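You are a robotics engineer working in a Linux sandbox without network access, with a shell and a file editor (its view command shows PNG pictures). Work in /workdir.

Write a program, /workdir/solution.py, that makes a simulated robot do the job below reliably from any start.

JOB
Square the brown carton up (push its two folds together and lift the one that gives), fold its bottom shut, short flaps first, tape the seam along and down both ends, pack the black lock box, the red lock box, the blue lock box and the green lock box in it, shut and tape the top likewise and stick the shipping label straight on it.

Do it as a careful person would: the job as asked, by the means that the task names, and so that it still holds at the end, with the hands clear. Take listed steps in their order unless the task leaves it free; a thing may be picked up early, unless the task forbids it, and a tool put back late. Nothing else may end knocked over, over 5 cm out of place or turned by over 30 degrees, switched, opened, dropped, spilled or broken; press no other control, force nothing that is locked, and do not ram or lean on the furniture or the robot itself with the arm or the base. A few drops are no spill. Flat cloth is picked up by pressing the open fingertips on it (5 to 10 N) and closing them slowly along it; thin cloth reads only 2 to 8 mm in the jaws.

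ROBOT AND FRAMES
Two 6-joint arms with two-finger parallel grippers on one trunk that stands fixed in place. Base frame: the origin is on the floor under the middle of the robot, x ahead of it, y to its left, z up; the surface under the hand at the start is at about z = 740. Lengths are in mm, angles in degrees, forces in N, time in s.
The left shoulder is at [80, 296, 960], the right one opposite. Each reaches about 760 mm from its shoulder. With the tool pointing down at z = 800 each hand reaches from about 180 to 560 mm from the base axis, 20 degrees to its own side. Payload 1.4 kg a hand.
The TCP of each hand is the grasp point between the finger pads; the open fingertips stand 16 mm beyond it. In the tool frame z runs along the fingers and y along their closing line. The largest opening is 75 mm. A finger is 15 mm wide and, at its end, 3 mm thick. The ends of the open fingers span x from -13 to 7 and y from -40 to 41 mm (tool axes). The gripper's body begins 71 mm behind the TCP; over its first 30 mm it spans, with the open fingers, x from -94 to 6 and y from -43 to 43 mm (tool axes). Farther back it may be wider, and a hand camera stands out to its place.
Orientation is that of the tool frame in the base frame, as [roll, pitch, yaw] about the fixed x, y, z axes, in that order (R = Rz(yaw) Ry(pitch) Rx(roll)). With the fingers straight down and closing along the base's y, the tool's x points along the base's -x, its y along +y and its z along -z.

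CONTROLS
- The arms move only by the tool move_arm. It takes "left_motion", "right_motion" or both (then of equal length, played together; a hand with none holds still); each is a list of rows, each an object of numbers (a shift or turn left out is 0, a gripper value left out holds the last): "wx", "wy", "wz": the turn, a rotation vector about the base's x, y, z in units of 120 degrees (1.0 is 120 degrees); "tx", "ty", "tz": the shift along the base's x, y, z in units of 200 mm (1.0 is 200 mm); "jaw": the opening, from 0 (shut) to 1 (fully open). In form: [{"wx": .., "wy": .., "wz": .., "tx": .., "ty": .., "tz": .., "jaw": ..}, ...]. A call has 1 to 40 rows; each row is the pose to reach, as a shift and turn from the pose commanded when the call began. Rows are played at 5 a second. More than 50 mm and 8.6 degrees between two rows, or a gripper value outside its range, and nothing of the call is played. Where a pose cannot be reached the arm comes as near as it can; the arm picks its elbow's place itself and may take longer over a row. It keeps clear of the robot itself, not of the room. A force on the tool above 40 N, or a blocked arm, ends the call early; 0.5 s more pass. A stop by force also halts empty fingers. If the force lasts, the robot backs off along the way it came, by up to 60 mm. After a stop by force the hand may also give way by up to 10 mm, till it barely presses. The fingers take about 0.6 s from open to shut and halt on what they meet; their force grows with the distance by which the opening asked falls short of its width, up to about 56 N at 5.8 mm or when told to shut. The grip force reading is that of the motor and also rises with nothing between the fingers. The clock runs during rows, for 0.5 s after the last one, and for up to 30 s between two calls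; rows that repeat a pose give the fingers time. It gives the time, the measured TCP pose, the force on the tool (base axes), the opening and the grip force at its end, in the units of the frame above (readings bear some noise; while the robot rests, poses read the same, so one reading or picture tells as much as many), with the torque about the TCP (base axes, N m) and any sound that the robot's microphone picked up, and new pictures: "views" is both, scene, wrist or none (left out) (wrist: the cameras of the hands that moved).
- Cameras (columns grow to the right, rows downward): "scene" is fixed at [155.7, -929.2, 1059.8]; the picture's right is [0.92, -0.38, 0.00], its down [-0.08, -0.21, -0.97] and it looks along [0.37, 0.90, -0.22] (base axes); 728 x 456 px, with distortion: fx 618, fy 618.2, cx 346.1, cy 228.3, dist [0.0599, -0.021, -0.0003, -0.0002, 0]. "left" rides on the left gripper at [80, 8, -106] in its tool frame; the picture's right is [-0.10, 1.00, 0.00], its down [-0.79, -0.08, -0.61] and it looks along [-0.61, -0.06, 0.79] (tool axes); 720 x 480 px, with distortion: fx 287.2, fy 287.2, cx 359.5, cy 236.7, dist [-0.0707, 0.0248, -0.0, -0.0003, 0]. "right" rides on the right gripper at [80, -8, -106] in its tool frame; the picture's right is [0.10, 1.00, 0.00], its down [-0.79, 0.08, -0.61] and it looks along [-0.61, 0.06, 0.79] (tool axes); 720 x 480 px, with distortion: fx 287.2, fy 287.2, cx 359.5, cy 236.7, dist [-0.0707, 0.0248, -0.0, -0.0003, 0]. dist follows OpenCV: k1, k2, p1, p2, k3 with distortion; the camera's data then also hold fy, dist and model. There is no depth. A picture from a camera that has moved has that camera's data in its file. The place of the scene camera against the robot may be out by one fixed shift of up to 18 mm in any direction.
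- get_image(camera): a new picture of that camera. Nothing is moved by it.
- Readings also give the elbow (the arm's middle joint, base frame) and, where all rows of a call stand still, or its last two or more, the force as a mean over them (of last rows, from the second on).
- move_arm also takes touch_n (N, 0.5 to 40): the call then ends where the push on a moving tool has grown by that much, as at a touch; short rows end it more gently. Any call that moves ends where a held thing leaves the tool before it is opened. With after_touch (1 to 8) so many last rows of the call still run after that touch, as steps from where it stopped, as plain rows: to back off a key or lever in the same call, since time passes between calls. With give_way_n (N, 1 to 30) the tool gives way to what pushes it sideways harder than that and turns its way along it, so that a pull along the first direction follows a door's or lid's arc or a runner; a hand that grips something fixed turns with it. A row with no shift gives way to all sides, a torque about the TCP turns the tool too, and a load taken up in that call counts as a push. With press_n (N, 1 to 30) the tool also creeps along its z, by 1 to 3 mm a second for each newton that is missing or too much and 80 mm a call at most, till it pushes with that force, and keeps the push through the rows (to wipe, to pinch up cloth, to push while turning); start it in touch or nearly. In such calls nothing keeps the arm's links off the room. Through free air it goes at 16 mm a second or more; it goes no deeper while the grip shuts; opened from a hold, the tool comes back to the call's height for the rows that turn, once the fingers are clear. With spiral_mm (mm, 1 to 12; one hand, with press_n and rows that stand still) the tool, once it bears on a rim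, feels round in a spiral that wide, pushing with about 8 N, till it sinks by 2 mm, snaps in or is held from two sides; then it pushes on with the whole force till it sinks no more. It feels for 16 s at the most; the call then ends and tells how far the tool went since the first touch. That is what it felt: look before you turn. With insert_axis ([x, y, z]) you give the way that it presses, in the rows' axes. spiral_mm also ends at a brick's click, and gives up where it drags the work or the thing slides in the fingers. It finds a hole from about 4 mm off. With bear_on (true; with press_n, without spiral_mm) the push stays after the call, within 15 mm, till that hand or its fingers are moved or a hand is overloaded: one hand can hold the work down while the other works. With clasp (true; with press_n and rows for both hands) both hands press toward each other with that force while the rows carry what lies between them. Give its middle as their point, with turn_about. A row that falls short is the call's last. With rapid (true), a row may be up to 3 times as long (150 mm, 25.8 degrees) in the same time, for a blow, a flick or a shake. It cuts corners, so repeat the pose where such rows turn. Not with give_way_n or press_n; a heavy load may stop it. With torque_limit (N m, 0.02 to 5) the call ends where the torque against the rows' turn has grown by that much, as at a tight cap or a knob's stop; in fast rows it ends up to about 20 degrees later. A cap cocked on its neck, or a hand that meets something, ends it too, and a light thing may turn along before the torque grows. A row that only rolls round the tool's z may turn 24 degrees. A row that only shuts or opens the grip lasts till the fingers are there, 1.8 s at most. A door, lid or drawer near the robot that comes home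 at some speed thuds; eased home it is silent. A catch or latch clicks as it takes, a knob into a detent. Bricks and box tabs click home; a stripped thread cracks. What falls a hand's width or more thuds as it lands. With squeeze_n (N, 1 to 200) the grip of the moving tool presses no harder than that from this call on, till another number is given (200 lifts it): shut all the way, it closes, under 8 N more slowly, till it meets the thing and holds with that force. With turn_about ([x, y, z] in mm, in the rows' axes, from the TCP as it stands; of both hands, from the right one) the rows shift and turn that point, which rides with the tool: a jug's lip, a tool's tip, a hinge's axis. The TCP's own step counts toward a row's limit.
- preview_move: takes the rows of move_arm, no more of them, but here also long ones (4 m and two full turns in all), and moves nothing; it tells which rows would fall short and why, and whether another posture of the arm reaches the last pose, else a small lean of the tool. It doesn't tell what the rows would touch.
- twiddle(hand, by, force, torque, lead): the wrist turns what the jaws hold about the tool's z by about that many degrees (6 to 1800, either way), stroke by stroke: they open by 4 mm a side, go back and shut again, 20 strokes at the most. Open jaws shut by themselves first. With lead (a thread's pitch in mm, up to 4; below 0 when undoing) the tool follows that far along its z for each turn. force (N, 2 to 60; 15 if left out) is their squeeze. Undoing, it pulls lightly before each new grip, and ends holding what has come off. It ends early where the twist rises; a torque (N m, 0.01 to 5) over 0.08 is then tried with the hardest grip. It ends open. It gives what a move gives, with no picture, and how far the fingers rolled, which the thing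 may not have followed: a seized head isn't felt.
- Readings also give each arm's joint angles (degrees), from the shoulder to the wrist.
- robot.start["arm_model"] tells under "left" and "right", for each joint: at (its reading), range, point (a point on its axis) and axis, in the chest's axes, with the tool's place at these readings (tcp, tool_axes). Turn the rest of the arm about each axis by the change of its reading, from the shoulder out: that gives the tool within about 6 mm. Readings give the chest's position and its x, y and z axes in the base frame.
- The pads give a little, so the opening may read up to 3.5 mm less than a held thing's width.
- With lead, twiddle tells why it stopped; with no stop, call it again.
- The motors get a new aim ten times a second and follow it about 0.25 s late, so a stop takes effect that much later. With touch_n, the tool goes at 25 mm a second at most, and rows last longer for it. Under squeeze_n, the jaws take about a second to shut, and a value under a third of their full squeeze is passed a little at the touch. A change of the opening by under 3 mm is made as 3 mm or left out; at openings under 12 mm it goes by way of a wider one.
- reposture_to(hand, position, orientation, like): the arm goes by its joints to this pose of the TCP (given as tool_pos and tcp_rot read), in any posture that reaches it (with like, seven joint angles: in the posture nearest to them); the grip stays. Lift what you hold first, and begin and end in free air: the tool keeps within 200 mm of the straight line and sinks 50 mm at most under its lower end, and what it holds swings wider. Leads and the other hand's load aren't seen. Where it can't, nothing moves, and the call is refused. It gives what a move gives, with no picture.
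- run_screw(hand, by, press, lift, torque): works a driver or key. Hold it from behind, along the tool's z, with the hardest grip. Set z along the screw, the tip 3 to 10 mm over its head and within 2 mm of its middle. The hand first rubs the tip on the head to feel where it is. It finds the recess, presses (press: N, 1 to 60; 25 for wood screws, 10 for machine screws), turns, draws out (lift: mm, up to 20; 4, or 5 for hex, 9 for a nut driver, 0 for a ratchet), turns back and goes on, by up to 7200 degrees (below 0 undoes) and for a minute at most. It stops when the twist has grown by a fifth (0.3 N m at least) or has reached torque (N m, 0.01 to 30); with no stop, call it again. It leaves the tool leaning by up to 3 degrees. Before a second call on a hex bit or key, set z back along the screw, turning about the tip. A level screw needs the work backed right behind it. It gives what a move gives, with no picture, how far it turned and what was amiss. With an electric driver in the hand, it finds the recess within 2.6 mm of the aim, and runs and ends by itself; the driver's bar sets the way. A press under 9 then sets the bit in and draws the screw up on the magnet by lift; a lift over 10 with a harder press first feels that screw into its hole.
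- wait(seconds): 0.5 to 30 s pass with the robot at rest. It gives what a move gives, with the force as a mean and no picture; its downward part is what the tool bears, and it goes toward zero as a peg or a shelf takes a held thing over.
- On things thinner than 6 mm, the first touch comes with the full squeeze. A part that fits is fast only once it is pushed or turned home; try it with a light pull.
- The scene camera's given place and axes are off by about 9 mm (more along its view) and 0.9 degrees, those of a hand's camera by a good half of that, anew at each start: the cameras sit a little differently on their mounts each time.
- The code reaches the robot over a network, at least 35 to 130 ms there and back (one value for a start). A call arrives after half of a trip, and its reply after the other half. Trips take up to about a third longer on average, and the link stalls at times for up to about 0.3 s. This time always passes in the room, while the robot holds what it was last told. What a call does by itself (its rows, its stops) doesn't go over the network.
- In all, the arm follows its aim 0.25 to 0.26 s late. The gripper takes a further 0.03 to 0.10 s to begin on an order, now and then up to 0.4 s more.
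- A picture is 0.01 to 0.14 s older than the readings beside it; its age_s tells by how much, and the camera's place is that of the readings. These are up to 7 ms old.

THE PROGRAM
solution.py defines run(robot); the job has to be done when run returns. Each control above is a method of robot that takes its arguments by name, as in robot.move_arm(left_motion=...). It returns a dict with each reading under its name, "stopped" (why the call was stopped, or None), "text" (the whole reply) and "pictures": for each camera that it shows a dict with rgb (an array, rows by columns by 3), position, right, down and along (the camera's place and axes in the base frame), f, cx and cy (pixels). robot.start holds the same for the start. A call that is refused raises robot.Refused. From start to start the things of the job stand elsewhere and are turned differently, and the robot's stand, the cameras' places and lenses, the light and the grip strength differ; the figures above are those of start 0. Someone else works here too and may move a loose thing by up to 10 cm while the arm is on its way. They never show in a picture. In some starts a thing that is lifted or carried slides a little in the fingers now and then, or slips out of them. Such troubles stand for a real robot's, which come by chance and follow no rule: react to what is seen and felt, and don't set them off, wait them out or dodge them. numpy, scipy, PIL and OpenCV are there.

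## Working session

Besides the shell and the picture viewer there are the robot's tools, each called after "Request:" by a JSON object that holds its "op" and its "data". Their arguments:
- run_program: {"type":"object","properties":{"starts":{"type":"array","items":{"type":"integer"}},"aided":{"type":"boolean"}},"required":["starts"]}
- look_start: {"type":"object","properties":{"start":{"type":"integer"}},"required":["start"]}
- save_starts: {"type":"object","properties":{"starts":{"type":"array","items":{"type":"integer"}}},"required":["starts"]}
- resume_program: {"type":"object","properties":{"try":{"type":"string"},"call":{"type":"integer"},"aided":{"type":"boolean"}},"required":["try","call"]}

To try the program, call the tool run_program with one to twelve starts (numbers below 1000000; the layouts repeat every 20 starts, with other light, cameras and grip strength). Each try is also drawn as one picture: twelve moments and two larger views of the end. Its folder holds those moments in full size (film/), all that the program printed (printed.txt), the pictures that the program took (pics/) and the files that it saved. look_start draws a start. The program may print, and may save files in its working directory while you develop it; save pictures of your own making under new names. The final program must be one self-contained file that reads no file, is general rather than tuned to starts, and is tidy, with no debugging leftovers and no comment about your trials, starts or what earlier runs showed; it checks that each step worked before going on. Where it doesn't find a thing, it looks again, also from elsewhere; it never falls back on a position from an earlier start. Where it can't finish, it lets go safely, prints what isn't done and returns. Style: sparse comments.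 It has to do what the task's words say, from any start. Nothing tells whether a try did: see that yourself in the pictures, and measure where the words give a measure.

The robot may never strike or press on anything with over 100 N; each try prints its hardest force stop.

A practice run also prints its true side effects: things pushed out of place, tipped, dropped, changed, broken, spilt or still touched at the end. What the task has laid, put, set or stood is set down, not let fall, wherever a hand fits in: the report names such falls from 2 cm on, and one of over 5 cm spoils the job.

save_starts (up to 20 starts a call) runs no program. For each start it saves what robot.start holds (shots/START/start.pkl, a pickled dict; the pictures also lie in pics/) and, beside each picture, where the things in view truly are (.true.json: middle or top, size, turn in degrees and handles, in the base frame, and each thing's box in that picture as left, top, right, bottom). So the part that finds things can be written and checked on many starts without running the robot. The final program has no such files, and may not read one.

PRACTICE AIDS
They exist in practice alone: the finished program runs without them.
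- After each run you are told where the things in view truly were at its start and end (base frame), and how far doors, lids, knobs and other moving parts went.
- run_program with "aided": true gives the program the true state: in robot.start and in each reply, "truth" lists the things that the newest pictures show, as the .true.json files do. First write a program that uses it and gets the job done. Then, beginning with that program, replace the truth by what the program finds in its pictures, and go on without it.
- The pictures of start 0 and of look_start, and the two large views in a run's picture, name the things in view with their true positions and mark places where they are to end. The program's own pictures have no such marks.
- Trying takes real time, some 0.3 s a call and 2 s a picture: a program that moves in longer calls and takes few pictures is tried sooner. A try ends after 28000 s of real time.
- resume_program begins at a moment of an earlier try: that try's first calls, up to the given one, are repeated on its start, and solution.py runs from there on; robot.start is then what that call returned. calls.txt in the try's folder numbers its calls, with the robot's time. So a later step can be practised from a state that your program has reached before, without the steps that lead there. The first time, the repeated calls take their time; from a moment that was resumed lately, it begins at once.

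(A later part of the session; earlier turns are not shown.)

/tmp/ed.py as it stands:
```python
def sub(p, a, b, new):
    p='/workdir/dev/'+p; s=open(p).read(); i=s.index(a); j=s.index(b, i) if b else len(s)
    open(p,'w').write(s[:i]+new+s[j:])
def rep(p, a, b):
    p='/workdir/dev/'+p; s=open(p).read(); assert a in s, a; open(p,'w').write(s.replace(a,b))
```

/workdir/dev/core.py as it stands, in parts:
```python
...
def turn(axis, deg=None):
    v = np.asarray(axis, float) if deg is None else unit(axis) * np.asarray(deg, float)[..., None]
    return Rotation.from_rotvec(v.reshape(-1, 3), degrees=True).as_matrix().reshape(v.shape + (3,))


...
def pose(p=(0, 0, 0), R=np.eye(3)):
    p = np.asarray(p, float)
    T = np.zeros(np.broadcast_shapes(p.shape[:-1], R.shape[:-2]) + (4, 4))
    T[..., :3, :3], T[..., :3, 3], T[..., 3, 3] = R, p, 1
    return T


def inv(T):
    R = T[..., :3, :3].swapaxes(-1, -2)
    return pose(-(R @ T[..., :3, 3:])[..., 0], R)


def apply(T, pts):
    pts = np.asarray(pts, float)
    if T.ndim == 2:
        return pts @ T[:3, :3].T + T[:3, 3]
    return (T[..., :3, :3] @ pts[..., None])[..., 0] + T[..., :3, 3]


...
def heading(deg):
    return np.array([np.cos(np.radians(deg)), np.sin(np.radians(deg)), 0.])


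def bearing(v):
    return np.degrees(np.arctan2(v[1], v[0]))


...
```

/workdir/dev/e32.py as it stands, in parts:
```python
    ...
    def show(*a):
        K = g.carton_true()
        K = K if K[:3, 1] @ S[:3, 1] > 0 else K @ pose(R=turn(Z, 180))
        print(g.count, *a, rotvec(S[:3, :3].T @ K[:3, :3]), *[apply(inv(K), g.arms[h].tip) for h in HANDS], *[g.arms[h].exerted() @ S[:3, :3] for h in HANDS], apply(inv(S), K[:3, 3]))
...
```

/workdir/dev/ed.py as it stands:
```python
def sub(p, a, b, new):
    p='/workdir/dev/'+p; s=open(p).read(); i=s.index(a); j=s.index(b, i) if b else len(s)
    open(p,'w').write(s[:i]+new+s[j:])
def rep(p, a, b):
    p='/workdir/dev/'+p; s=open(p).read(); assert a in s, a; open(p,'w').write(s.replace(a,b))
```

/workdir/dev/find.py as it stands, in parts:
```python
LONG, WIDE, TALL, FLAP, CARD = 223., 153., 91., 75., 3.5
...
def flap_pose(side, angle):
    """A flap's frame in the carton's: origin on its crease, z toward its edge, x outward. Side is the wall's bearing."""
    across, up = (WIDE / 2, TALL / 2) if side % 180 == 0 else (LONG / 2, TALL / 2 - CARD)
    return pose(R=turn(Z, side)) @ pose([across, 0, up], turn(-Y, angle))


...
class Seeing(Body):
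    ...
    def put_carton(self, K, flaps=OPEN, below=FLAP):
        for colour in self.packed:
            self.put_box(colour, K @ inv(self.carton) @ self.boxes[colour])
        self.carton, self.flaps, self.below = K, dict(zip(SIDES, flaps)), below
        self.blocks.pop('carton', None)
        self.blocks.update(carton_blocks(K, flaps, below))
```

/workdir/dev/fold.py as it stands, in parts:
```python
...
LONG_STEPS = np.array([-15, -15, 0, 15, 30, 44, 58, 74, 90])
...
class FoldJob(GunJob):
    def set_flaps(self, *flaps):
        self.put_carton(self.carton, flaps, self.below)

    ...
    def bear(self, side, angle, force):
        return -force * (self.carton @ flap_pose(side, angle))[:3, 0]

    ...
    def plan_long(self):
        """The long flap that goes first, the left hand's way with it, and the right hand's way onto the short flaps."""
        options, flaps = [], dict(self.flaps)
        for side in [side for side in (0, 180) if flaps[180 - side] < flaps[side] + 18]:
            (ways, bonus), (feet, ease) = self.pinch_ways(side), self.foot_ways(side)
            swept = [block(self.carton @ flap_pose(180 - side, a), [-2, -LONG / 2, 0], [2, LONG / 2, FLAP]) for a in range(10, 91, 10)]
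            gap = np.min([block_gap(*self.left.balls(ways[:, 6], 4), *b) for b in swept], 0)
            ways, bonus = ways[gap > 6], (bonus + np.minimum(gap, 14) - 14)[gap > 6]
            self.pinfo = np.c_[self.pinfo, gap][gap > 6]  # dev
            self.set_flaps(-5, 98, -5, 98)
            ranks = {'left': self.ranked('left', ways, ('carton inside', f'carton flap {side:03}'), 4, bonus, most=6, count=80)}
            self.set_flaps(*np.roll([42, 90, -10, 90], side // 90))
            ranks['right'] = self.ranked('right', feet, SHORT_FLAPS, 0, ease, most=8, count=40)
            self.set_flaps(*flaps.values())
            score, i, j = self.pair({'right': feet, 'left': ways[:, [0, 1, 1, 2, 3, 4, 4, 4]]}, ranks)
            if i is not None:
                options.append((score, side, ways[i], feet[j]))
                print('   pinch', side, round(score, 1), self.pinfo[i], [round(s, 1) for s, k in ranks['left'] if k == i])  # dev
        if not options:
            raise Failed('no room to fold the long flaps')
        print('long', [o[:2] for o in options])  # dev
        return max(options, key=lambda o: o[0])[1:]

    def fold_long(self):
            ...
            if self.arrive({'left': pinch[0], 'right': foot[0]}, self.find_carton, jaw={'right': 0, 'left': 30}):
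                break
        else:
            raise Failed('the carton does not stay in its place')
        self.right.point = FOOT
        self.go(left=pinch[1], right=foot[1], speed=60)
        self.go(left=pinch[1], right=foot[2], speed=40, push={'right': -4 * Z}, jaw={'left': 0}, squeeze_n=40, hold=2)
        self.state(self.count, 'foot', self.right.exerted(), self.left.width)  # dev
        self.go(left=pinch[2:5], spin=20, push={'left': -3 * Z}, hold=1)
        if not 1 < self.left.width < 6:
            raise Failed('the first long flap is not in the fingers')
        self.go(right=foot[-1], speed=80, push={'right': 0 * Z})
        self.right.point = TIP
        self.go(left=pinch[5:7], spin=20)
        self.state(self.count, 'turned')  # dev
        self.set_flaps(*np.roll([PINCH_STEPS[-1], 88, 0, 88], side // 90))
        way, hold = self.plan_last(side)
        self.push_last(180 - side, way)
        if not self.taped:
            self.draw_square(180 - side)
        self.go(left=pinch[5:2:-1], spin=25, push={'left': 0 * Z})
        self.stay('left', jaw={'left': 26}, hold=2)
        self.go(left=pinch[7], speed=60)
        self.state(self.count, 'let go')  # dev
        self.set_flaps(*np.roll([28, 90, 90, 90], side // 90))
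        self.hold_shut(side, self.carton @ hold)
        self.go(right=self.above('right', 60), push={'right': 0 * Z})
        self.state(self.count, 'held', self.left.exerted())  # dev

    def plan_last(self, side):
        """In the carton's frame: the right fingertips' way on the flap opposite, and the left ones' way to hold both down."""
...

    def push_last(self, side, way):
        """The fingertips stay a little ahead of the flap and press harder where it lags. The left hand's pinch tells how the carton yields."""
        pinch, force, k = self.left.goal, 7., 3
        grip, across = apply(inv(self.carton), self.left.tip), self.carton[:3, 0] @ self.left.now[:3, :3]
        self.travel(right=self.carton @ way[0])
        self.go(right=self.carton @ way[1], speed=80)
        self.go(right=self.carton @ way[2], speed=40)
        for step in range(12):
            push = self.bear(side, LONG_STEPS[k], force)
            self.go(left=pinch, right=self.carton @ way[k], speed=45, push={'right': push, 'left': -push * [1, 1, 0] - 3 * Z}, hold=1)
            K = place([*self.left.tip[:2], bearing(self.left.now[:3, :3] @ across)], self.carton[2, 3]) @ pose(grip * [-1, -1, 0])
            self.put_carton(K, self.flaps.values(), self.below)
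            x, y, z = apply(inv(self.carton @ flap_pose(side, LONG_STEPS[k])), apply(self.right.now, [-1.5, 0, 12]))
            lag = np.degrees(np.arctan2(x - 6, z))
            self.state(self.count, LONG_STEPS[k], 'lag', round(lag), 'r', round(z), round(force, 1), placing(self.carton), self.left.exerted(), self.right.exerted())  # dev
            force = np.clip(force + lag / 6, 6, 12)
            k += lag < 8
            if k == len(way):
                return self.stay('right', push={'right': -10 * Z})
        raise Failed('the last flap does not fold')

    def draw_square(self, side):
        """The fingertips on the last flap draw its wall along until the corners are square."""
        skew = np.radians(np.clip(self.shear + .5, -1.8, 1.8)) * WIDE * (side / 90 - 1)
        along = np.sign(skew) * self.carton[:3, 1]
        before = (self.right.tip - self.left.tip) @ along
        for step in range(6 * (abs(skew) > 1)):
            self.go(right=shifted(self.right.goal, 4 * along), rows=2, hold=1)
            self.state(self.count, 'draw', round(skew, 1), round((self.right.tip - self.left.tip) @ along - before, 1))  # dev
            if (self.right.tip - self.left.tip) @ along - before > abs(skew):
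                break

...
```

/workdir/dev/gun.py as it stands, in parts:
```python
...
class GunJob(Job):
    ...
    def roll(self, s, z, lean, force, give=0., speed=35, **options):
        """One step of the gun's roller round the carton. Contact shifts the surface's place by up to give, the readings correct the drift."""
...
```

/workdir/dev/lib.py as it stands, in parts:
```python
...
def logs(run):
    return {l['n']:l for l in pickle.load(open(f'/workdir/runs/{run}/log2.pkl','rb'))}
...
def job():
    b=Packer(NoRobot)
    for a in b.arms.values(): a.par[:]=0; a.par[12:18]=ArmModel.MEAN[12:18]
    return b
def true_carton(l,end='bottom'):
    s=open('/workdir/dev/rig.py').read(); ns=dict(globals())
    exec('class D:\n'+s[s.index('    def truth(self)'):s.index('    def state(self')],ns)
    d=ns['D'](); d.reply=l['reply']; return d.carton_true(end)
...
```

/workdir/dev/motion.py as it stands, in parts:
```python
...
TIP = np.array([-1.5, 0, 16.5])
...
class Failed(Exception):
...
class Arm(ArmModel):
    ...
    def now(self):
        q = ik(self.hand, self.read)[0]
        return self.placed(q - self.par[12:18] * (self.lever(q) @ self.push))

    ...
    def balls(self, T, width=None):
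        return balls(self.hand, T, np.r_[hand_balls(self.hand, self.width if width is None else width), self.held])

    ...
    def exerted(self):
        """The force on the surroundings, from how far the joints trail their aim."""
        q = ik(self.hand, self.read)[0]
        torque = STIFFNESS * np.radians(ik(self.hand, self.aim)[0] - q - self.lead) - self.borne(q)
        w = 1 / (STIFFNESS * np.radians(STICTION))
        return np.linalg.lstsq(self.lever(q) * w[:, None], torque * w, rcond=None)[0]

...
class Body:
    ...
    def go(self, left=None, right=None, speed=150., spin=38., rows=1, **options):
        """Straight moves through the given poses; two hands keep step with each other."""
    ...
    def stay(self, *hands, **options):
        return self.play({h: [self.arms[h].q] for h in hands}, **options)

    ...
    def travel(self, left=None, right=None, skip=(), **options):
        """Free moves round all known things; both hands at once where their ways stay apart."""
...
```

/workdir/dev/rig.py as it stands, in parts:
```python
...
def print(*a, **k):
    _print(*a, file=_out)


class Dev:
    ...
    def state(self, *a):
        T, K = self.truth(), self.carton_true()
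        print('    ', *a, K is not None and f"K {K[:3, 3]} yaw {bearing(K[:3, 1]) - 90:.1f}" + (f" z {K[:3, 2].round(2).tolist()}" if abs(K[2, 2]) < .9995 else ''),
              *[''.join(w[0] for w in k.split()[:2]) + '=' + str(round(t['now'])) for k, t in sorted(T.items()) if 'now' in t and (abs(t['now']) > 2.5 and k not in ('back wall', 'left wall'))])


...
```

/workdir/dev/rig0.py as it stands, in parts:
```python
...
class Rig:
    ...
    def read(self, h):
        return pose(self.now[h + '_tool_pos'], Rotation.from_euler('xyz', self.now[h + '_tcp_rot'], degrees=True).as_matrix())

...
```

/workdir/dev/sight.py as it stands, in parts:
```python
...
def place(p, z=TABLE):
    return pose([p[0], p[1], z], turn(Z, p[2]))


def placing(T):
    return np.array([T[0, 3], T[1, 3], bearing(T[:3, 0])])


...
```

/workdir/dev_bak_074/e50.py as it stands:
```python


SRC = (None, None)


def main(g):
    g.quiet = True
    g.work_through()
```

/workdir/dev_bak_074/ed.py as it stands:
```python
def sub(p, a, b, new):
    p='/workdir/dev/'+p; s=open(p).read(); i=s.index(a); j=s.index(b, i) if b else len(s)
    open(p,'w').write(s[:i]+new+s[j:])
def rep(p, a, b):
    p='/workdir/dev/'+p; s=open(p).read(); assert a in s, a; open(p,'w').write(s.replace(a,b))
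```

```bash
cd /workdir; grep -E "^ +(41[0-9]|42[0-3]|47[5-9]|48[0-9]) |found (40|41|47)[0-9] carton" runs/078_start206/out.txt | sed -E 's/([0-9]\.[0-9][0-9])[0-9]{3,}/\1/g; s/\. / /g; s/\.\]/]/g; s/ +/ /g; s/\[ /[/g; s/[fblr]b=90 //g' | cut -c1-170 | awk 'NR<=14 || (NR>=17 && NR<=32)'
```

```text
 found 402 carton [419.3 -129 787.5] 44.0 shear 0.0 [27 82 20 87] [(0.9, 3389)] err [0.2 1.1 0.3 0.2]
 found 403 carton [419.3 -129 787.5] 44.0 shear 0.0 [27 82 20 87] [(0.9, 2611)] err [0.2 0.9 0.2 0.1]
 412 15 lag -29 r 90 7.0 [400.7 -148.9 39.6] [6.2 -7.8 -5.8] [1.3 1.1 -0.9] K [392 -159.9 787.2] yaw 37.5 bt=33 ft=50 lt=87 rt=87 rw=90
 413 30 lag -12 r 81 6.0 [400.5 -149.5 39.5] [7 -6.4 -5.7] [-0.2 -0.2 0.6] K [392 -159.9 787.2] yaw 37.5 bt=33 ft=50 lt=87 rt=87 rw=90
 414 44 lag -9 r 74 6.0 [400.8 -149.6 39.5] [7.1 -5.4 -5.5] [0 0.2 -0.2] K [391.9 -160 787.2] yaw 37.5 bt=33 ft=50 lt=87 rt=87 rw=90
 415 58 lag -6 r 67 6.0 [401.9 -148.7 39.7] [7.9 -4.8 -5.5] [-0.1 0.3 -0.8] K [392 -160.3 787.2] yaw 37.6 bt=33 ft=50 lt=87 rt=87 rw=90
 416 74 lag -4 r 68 6.0 [403.3 -148.2 39.8] [7.7 -3.1 -5 ] [-0.5 0.2 -2.9] K [392.1 -160.1 787.3] yaw 37.7 bt=33 ft=50 lt=87 rt=87
 417 90 lag 9 r 67 6.0 [403.1 -148.2 39.7] [8.5 -1.7 -4.7] [-0.2 1.1 -9.8] K [392.5 -160.1 787.3] yaw 37.8 bt=36 ft=50 lt=87 rt=87
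 418 90 lag 9 r 67 7.4 [403.1 -148.3 39.7] [8.5 -1.7 -4.7] [-0.1 1.1 -11.3] K [392.5 -160.1 787.3] yaw 37.8 bt=36 ft=50 lt=87 rt=87
 419 90 lag 9 r 67 8.8 [403.1 -148.3 39.7] [8.5 -1.7 -4.7] [0.2 1.3 -13.2] K [392.5 -160.1 787.3] yaw 37.8 bt=36 ft=50 lt=87 rt=87
 420 90 lag 9 r 67 10.3 [403.1 -148.3 39.7] [8.5 -1.7 -4.7] [0.2 1.2 -14.5] K [392.5 -160.1 787.3] yaw 37.8 bt=36 ft=50 lt=87 rt=87
 421 90 lag 9 r 67 11.7 [403.1 -148.3 39.7] [8.5 -1.7 -4.7] [0.3 1.2 -16 ] K [392.5 -160.1 787.3] yaw 37.8 bt=36 ft=50 lt=87 rt=87
 422 90 lag 9 r 67 12.0 [403.1 -148.3 39.7] [8.5 -1.7 -4.7] [0.3 1.2 -16.3] K [392.5 -160.1 787.3] yaw 37.8 bt=36 ft=50 lt=87 rt=87
 423 90 lag 9 r 67 12.0 [403.1 -148.3 39.7] [8.5 -1.7 -4.7] [0.3 1.2 -16.3] K [392.5 -160.1 787.3] yaw 37.8 bt=36 ft=50 lt=87 rt=87
 479 15 lag -27 r 87 7.0 [386.9 -159.5 41.8] [5.4 -7.2 -6 ] [0.7 0.2 0.6] K [376.5 -166.9 787.2] yaw 40.5 bt=48 ft=51 lt=87 rt=87 rw=90
 480 30 lag -12 r 81 6.0 [386.7 -160 41.7] [6.1 -5.7 -5.8] [0.2 0 -0.1] K [376.5 -166.9 787.2] yaw 40.5 bt=48 ft=51 lt=87 rt=87 rw=90
 481 44 lag -9 r 74 6.0 [386.8 -160.2 41.5] [6.3 -4.9 -5.6] [-0.2 -0.3 1 ] K [376.4 -167 787.2] yaw 40.5 bt=48 ft=51 lt=87 rt=87 rw=90
 482 58 lag -5 r 72 6.0 [388.1 -159.4 41.7] [6.6 -4 -5.3] [-0.3 -0.1 -1.1] K [376.4 -167 787.2] yaw 40.5 bt=49 ft=51 lt=87 rt=87 rw=90
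 483 74 lag -3 r 72 6.0 [389.1 -158.6 41.8] [7 -2.8 -4.9] [-0.9 -0.6 -1.9] K [376.4 -167 787.2] yaw 40.5 bt=61 ft=51 lt=88 rt=88 rw=90
 484 90 lag 11 r 69 6.0 [389.6 -158.9 41.8] [7.7 -1.4 -4.7] [0.1 1.1 -11.1] K [376.5 -167 787.2] yaw 40.5 bt=63 ft=51 lt=88 rt=88 rw=90
 485 90 lag 11 r 69 7.8 [389.6 -158.9 41.8] [7.7 -1.4 -4.7] [0.3 1.2 -13.1] K [376.5 -167 787.2] yaw 40.5 bt=63 ft=51 lt=88 rt=88 rw=90
 486 90 lag 11 r 69 9.5 [389.6 -158.9 41.8] [7.7 -1.4 -4.7] [0.5 1.3 -15.4] K [376.5 -167 787.2] yaw 40.5 bt=63 ft=51 lt=88 rt=88 rw=90
 487 90 lag 11 r 69 11.4 [389.6 -158.9 41.8] [7.7 -1.4 -4.7] [0.7 1.4 -17.7] K [376.5 -167 787.2] yaw 40.5 bt=63 ft=51 lt=88 rt=88 rw=90
 488 90 lag 11 r 69 12.0 [389.6 -158.9 41.8] [7.7 -1.4 -4.7] [0.7 1.4 -18.5] K [376.5 -167 787.2] yaw 40.5 bt=63 ft=51 lt=88 rt=88 rw=90
 489 90 lag 11 r 69 12.0 [389.6 -158.9 41.8] [7.7 -1.4 -4.7] [0.7 1.4 -18.5] K [376.5 -167 787.2] yaw 40.5 bt=63 ft=51 lt=88 rt=88 rw=90
```

```bash
cd /workdir; cat > /tmp/t2.py <<'EOF'
exec(open('/workdir/dev/lib.py').read())
import re
for s in (100,121,142,163,184,206):
  run=f'078_start{s}'; L=logs(run); txt=open(f'/workdir/runs/{run}/out.txt').read()
  for a,b in zip(re.findall(r'\n +(\d+) foot',txt),re.findall(r'\n +(\d+) turned',txt)):
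    a,b=int(a),int(b); g=job(); out=[]
    g.left.__dict__.update(L[a]['arms']['left']); K0=L[a]['memo']['carton']
    crease=inv(g.left.now)@K0@flap_pose(0,0); c0=crease[:3,3].copy(); crease[1,3]=0
    for n in (b,b+5,b+8):
      l=L[n]; g.left.__dict__.update(l['arms']['left'])
      Kt=true_carton(l,'top' if l['memo']['below']<FLAP else 'bottom')
      if Kt is None: continue
      K=l['memo']['gauge']@Kt
      if K[:3,0]@K0[:3,0]<0: K=K@pose(R=turn(Z,180))
      C=g.left.now@crease
      E=place([*C[:2, 3], bearing(C[:3, 1]) - 90], K0[2, 3]) @ pose(-WIDE / 2 * X)
      out.append(f'new {placing(inv(K)@E)} old {placing(inv(K)@l["memo"]["carton"])}')
    print(s,a,round(c0[1],1),*out)
EOF
timeout 300 python3 /tmp/t2.py | sed -E 's/\[ +/[/g; s/ +/ /g'
```

```text
100 71 1.8 new [-2.6 -2.2 0.5] old [2.7 -1.6 1. ] new [-5.8 -0.7 -1.2] old [-3.4 -0.6 -1. ] new [-5.8 -0.2 -1.4] old [-1.2 0.3 -0.8]
100 303 1.1 new [-2.8 -0.5 -0.1] old [0.1 -0.4 0.1] new [-3.7 -0.3 -0.2] old [-1.3 -0.1 -0. ] new [-4.3 -0.5 -0.6] old [-1.9 -0.4 -0.3]
121 71 0.7 new [-2.1 -2.5 0.6] old [0.5 -0.6 0.5] new [-4.3 0.4 -1.4] old [-4. 2. -1.6] new [-6.1 0.3 -2. ] old [-3.1 2. -1.8]
121 292 2.1 new [-2.7 0.2 -0.5] old [0.8 1.2 -0.3] new [-5.5 1.3 -2.2] old [-2.7 2.4 -2.1] new [-6.4 1.1 -2.5] old [-2.7 2.3 -2.2]
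142 82 1.5 new [-1.8 -1.6 0.5] old [1.3 -0.5 0.4] new [-4.4 1.3 -1.9] old [-2.3 2. -1.8] new [-5.5 1.6 -2.4] old [-2.5 2.7 -2.2]
142 298 0.4 new [-1.2 0.3 -0.5] old [1.1 -0.2 -0.3] new [-3.7 1. -1.3] old [-1.8 0.5 -1.1] new [-4.4 0.6 -1.5] old [-2. -0. -1.2]
163 71 1.9 new [-0.9 0.4 0.8] old [1.7 -0.3 0.9] new [-3.9 2.1 -0.2] old [-4.5 1.4 -0.7] new [-4.8 3.5 -0.9] old [-2.8 2.7 -0.7]
163 307 1.8 new [-3. -0.4 -0.3] old [0.3 0.4 -0. ] new [-3.7 -0.4 -0.3] old [-0.6 0.4 0. ] new [-4.7 -0.3 -0.8] old [-2. 0.7 -0.6]
184 81 -0.8 new [-1.2 -1.4 0.6] old [-0.7 -0.3 0.5] new [-4. 0.7 -1.4] old [-5.1 1.6 -1.7] new [-5.1 0.9 -1.8] old [-4.5 1.8 -1.8]
184 300 -0.1 new [-0.8 -0.5 0.7] old [-0.3 -0.1 0.3] new [-2.8 -0.9 -0.5] old [-8.2 -0.4 -2.5] new [-3. -0.9 -1.1] old [-2.1 -0. -1.6]
184 337 -0.7 new [-1.5 -0.5 -0. ] old [1. -0.5 0. ] new [-4.4 -0.1 -1.9] old [-7.1 0.3 -3.4] new [-3.5 0.2 -1.8] old [-0.9 0.9 -1.8]
184 367 -1.1 new [-1.1 0.2 -0.1] old [1.4 -0. -0.1] new [-4.5 1.3 -2.7] old [-5. 1.6 -3.6] new [-6.2 1.7 -3.5] old [-3.1 1.9 -3.3]
184 421 -0.2 new [-2.8 0.9 0.2] old [0.3 1. 0.4] new [-1.3 0.9 0.6] old [2. 1.4 0.9] new [1.4 0.8 0.8] old [2. 1. 0.8]
206 121 1.8 new [-1.1 -0.9 0.3] old [1.2 -0.6 0.4] new [-3.2 0.4 -1.2] old [-3.1 0.7 -1.3] new [-4.1 0.4 -1.7] old [-2.3 1.1 -1.4]
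206 375 1.3 new [-1.1 -1.9 0.5] old [0.8 -0.9 -0.2] new [-3.4 -0.4 -1.2] old [-3.5 0.4 -2.5] new [-6.4 1.2 -3.2] old [-4.5 2.4 -3.6]
206 405 3.7 new [1.7 3.2 1.5] old [8.3 5.1 1.3] new [3.5 3.5 1.8] old [10.5 5.7 1.7] new [6.5 3. 1.9] old [11.7 5.4 1.6]
206 435 3.7 new [4.5 4.8 3.9] old [12.3 6.7 3.6] new [5.9 5.2 4.2] old [13.8 7.5 4. ] new [8.4 5.3 4.3] old [14.2 6.9 3.9]
206 472 2.2 new [-0.2 -0.3 0.1] old [7.4 1.3 0.3] new [1.5 -0.7 0.6] old [9.8 1.4 0.9] new [4.3 -1.2 0.8] old [11. 0.8 0.8]
```

```bash
cd /workdir/dev; cat > /tmp/e1.py <<'EOF'
from ed import *
rep('fold.py', "self.left.balls(ways[:, 6], 4)", "self.left.balls(ways[:, 5], 4)")
rep('fold.py', "ways, bonus = ways[gap > 6], (bonus + np.minimum(gap, 14) - 14)[gap > 6]\n            self.pinfo = np.c_[self.pinfo, gap][gap > 6]",
    "ways, bonus = ways[gap > 3], (bonus + np.minimum(gap, 12) - 12)[gap > 3]\n            self.pinfo = np.c_[self.pinfo, gap][gap > 3]")
sub('fold.py', "        self.go(left=pinch[2:5], spin=20, push", "        self.stay('left', jaw={'left': 26}", '''        crease = inv(self.left.now) @ self.carton @ flap_pose(side, 0)
        crease[1, 3] = 0
        self.go(left=pinch[2:5], spin=20, push={'left': -3 * Z}, hold=1)
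        if not 1 < self.left.width < 6:
            raise Failed('the first long flap is not in the fingers')
        self.go(right=foot[-1], speed=80, push={'right': 0 * Z})
        self.right.point = TIP
        self.go(left=pinch[5], spin=20, hold=1)
        self.state(self.count, 'turned')  # dev
        self.set_flaps(*np.roll([45, 88, 0, 88], side // 90))
        self.follow_pinch(side, crease)
        way, hold = self.plan_last(side)
        self.push_last(side, way, pinch, crease)
        if not self.taped:
            self.draw_square(180 - side)
        self.go(left=pinch[4:2:-1], spin=25, push={'left': 0 * Z})
''')
sub('fold.py', "    def push_last(self", "    def draw_square(", '''    def follow_pinch(self, side, crease):
        """Takes the carton's place from the crease of the flap in the left fingers."""
        C = self.left.now @ crease
        K = place([*C[:2, 3], bearing(C[:3, 1]) - 90 - side], self.carton[2, 3]) @ pose(-WIDE / 2 * heading(side))
        self.put_carton(K, self.flaps.values(), self.below)

    def push_last(self, side, way, pinch, crease):
        """The fingertips stay a little ahead of the flap. Where it lags they press harder, and the first flap is rocked to free it."""
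        last, force, k, stuck = 180 - side, 7., 3, 0
        self.travel(right=self.carton @ way[0])
        self.go(right=self.carton @ way[1], speed=80)
        self.go(right=self.carton @ way[2], speed=40)
        for step in range(16):
            push = self.bear(last, LONG_STEPS[k], force)
            self.go(left=pinch[(5, 5, 4, 6, 6, 4)[stuck % 6]], right=self.carton @ way[k], speed=45, spin=20,
                    push={'right': push, 'left': -push * [1, 1, 0] - 3 * Z}, hold=1)
            self.follow_pinch(side, crease)
            x, y, z = apply(inv(self.carton @ flap_pose(last, LONG_STEPS[k])), apply(self.right.now, [-1.5, 0, 12]))
            lag = np.degrees(np.arctan2(x - 6, z))
            self.state(self.count, LONG_STEPS[k], 'lag', round(lag), 'r', round(z), round(force, 1), placing(self.carton), self.left.exerted(), self.right.exerted())  # dev
            force = np.clip(force + lag / 6, 6, 11)
            k, stuck = (k + 1, 0) if lag < 8 else (k, stuck + 1)
            if k == len(way):
                return self.stay('right', push={'right': -10 * Z})
        raise Failed('the last flap does not fold')

''')
EOF
PYTHONPATH=. python3 /tmp/e1.py; cd /workdir; cat > dev/show.sh <<'EOF'
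#!/bin/bash
# show.sh run first last: log lines between two call numbers
awk -v a="$2" -v b="$3" '{n=-1} /^#[0-9]+ /{n=substr($1,2)+0} /^ +(MOVED |found |box |gun |label )?[0-9]+ /{n=($1+0>0)?$1+0:$2+0} /^STEP/{n=$(NF-2)+0} n>=0{c=n} c>=a && c<=b {print}' /workdir/runs/$1/out.txt | sed -E 's/([0-9]\.[0-9][0-9])[0-9]{3,}/\1/g; s/\. / /g; s/\.\]/]/g; s/ +/ /g; s/\[ /[/g; s/ \]/]/g; s/[fblr]b=90 //g; s/ stops so far.*//; s/ t=[0-9.]+ \([0-9]+\)//' | grep -E "${G:-.}" | cut -c1-${W:-220}
EOF
chmod +x dev/show.sh; dev/show.sh 078_start206 222 236; echo; dev/show.sh 078_start163 196 204
```

```text
 found 227 blue lock box [645.6 -81.8 178.8] [(0.94, 489)] err [1.3 0.3 2.3] 
drag blue [645.6 -81.8 178.8] [585.6 -61.8 148.8] left 3.66 -20 50 [20 0 36]
#233 | l [590 -59.7 754.4] err [21.6 -8.3 -21.5] F [2.3 -2 -9.1] w 35.8 | r [246.3 -329.2 975.7] err [0.6 0.8 1.2] F [-0 -0.2 -0.9] w 49.8 stopped: stopped in row 6 (left hand): the force on the tool passed its limit at 
Trouble with turning it over: stopped in row 6 (left hand): the force on the tool passed its limit at 65 N (the readings are from after the stop); the commanded pose is now the measured one
TROUBLE at 233
#234
#235 | l [570.9 -47.1 761.9] err [-6.2 4.8 -12] F [-0.3 0.1 1.7] w 35.8
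#236 | l [570.1 -46.3 828.7] err [-7 5.6 -15.2] F [-0.2 0 1.9] w 35.8

 found 197 carton [436.5 -138.3 787.5] 40.4 shear -0.5 [-2 -2 1 -1] [(0.82, 3584)] err [0.2 -0.7 0.3 0.2]
 K [434.5 -137.5 787.2] yaw 40.0 rw=90
 inside 198 black [(1.0, 100)]
 inside 199 black [(1.0, 190)]
 packed black [-45.9 53.5 -2.1] true (array([-45.8, 53.5, -1]), 765.0, 0)
unseen []
move red left 30.0 0 [360 115 -20]
 found 201 red lock box [367.4 293.7 21.9] [(1.0, 260)] err [0.1 -1 -0.3] 
 close [-0.3 -0.1 0.9] 1.0 260
 MOVED 202 red lock box [57 -74 0] -4 0
#202 | l [368.2 293.3 775.2] err [1.2 -0.3 18.3] F [0.7 -0.7 -12.3] w 74.9 | r [247.6 -330 973.8] err [1.9 0 -0.7] F [-0.6 -0 1.3] w 0.0 stopped: stopped in row 5 (left hand): the force on the tool passed its limit at 40
Trouble with packing the boxes: stopped in row 5 (left hand): the force on the tool passed its limit at 40 N (the readings are from after the stop); the commanded pose is now the measured one
TROUBLE at 202
#203
#204 | l [366.3 293.5 802.2] err [-1.8 0.2 -2.9] F [0.2 0.1 1.7] w 74.9
```

```bash
cd /workdir; ls dev; wc -l dev/*.py; cat dev/build.sh; cat dev/e50.py
```

```text
bound.pkl
boxes.py
build.sh
bx.py
cal0.pkl
cal1.pkl
cal11.pkl
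camerr.py
chk.py
chk2.py
core.py
core_old.py
dr.sh
dry.py
e1.py
e10.py
e11.py
e12.py
e13.py
e14.py
e15.py
e16.py
e17.py
e18.py
e19.py
e2.py
e20.py
e21.py
e22.py
e23.py
e24.py
e25.py
e26.py
e27.py
e28.py
e29.py
e3.py
e30.py
e31.py
e32.py
e33.py
e4.py
e40.py
e41.py
e42.py
e43.py
e44.py
e45.py
e46.py
e5.py
e50.py
e51.py
e6.py
e7.py
e8.py
e9.py
e_cal.py
ed.py
find.py
fit1.py
fold.py
fold_old.py
fr.py
gun.py
job.py
job_clasp_old.py
kin0.py
kp.py
label.py
lag.py
last.sh
lay.py
layouts.pkl
lg.py
lib.py
main.py
mont.py
motion.py
motion_old.py
o.sh
ov.py
p1.py
pack.py
pick_cal.py
pv.py
pv2.py
pv3.py
r1.py
r2.py
r3.py
r4.py
r5.py
r6.py
r7.py
rig.py
rig0.py
s.sh
scan.py
sfm.py
show.sh
sight.py
snd.py
space.py
t_ik.py
t_sp.py
t_sp2.py
t_sv.py
vision.py
   187 dev/boxes.py
    28 dev/bx.py
    30 dev/camerr.py
    16 dev/chk.py
    17 dev/chk2.py
   196 dev/core.py
   166 dev/core_old.py
    46 dev/dry.py
    18 dev/e1.py
    12 dev/e10.py
    29 dev/e11.py
    28 dev/e12.py
    11 dev/e13.py
    24 dev/e14.py
    18 dev/e15.py
    21 dev/e16.py
    18 dev/e17.py
    22 dev/e18.py
    32 dev/e19.py
    26 dev/e2.py
    15 dev/e20.py
    25 dev/e21.py
    23 dev/e22.py
    15 dev/e23.py
    13 dev/e24.py
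    25 dev/e25.py
    32 dev/e26.py
    21 dev/e27.py
    25 dev/e28.py
    15 dev/e29.py
    19 dev/e3.py
    13 dev/e30.py
    12 dev/e31.py
    17 dev/e32.py
    16 dev/e33.py
    25 dev/e4.py
    14 dev/e40.py
    19 dev/e41.py
    25 dev/e42.py
    12 dev/e43.py
    27 dev/e44.py
    20 dev/e45.py
    23 dev/e46.py
    19 dev/e5.py
     7 dev/e50.py
    20 dev/e51.py
    36 dev/e6.py
    19 dev/e7.py
    27 dev/e8.py
    24 dev/e9.py
    26 dev/e_cal.py
     5 dev/ed.py
   267 dev/find.py
    55 dev/fit1.py
   227 dev/fold.py
   160 dev/fold_old.py
    18 dev/fr.py
   203 dev/gun.py
   245 dev/job.py
    34 dev/job_clasp_old.py
    19 dev/kin0.py
    15 dev/kp.py
   149 dev/label.py
    16 dev/lag.py
    24 dev/lay.py
     9 dev/lg.py
    83 dev/lib.py
    84 dev/main.py
    21 dev/mont.py
   342 dev/motion.py
   167 dev/motion_old.py
    18 dev/ov.py
    19 dev/p1.py
   149 dev/pack.py
    11 dev/pick_cal.py
    13 dev/pv.py
    27 dev/pv2.py
    28 dev/pv3.py
    15 dev/r1.py
    22 dev/r2.py
    22 dev/r3.py
     9 dev/r4.py
    10 dev/r5.py
    23 dev/r6.py
    24 dev/r7.py
   198 dev/rig.py
   170 dev/rig0.py
    36 dev/scan.py
    84 dev/sfm.py
   208 dev/sight.py
    12 dev/snd.py
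    50 dev/space.py
    23 dev/t_ik.py
    14 dev/t_sp.py
    22 dev/t_sp2.py
     9 dev/t_sv.py
   214 dev/vision.py
  5147 total
#!/bin/bash
cd /workdir/dev; cat core.py vision.py sight.py space.py motion.py find.py boxes.py job.py gun.py fold.py pack.py label.py main.py rig.py "$@" > ../solution.py; python3 -m py_compile ../solution.py


SRC = (None, None)


def main(g):
    g.do()
```

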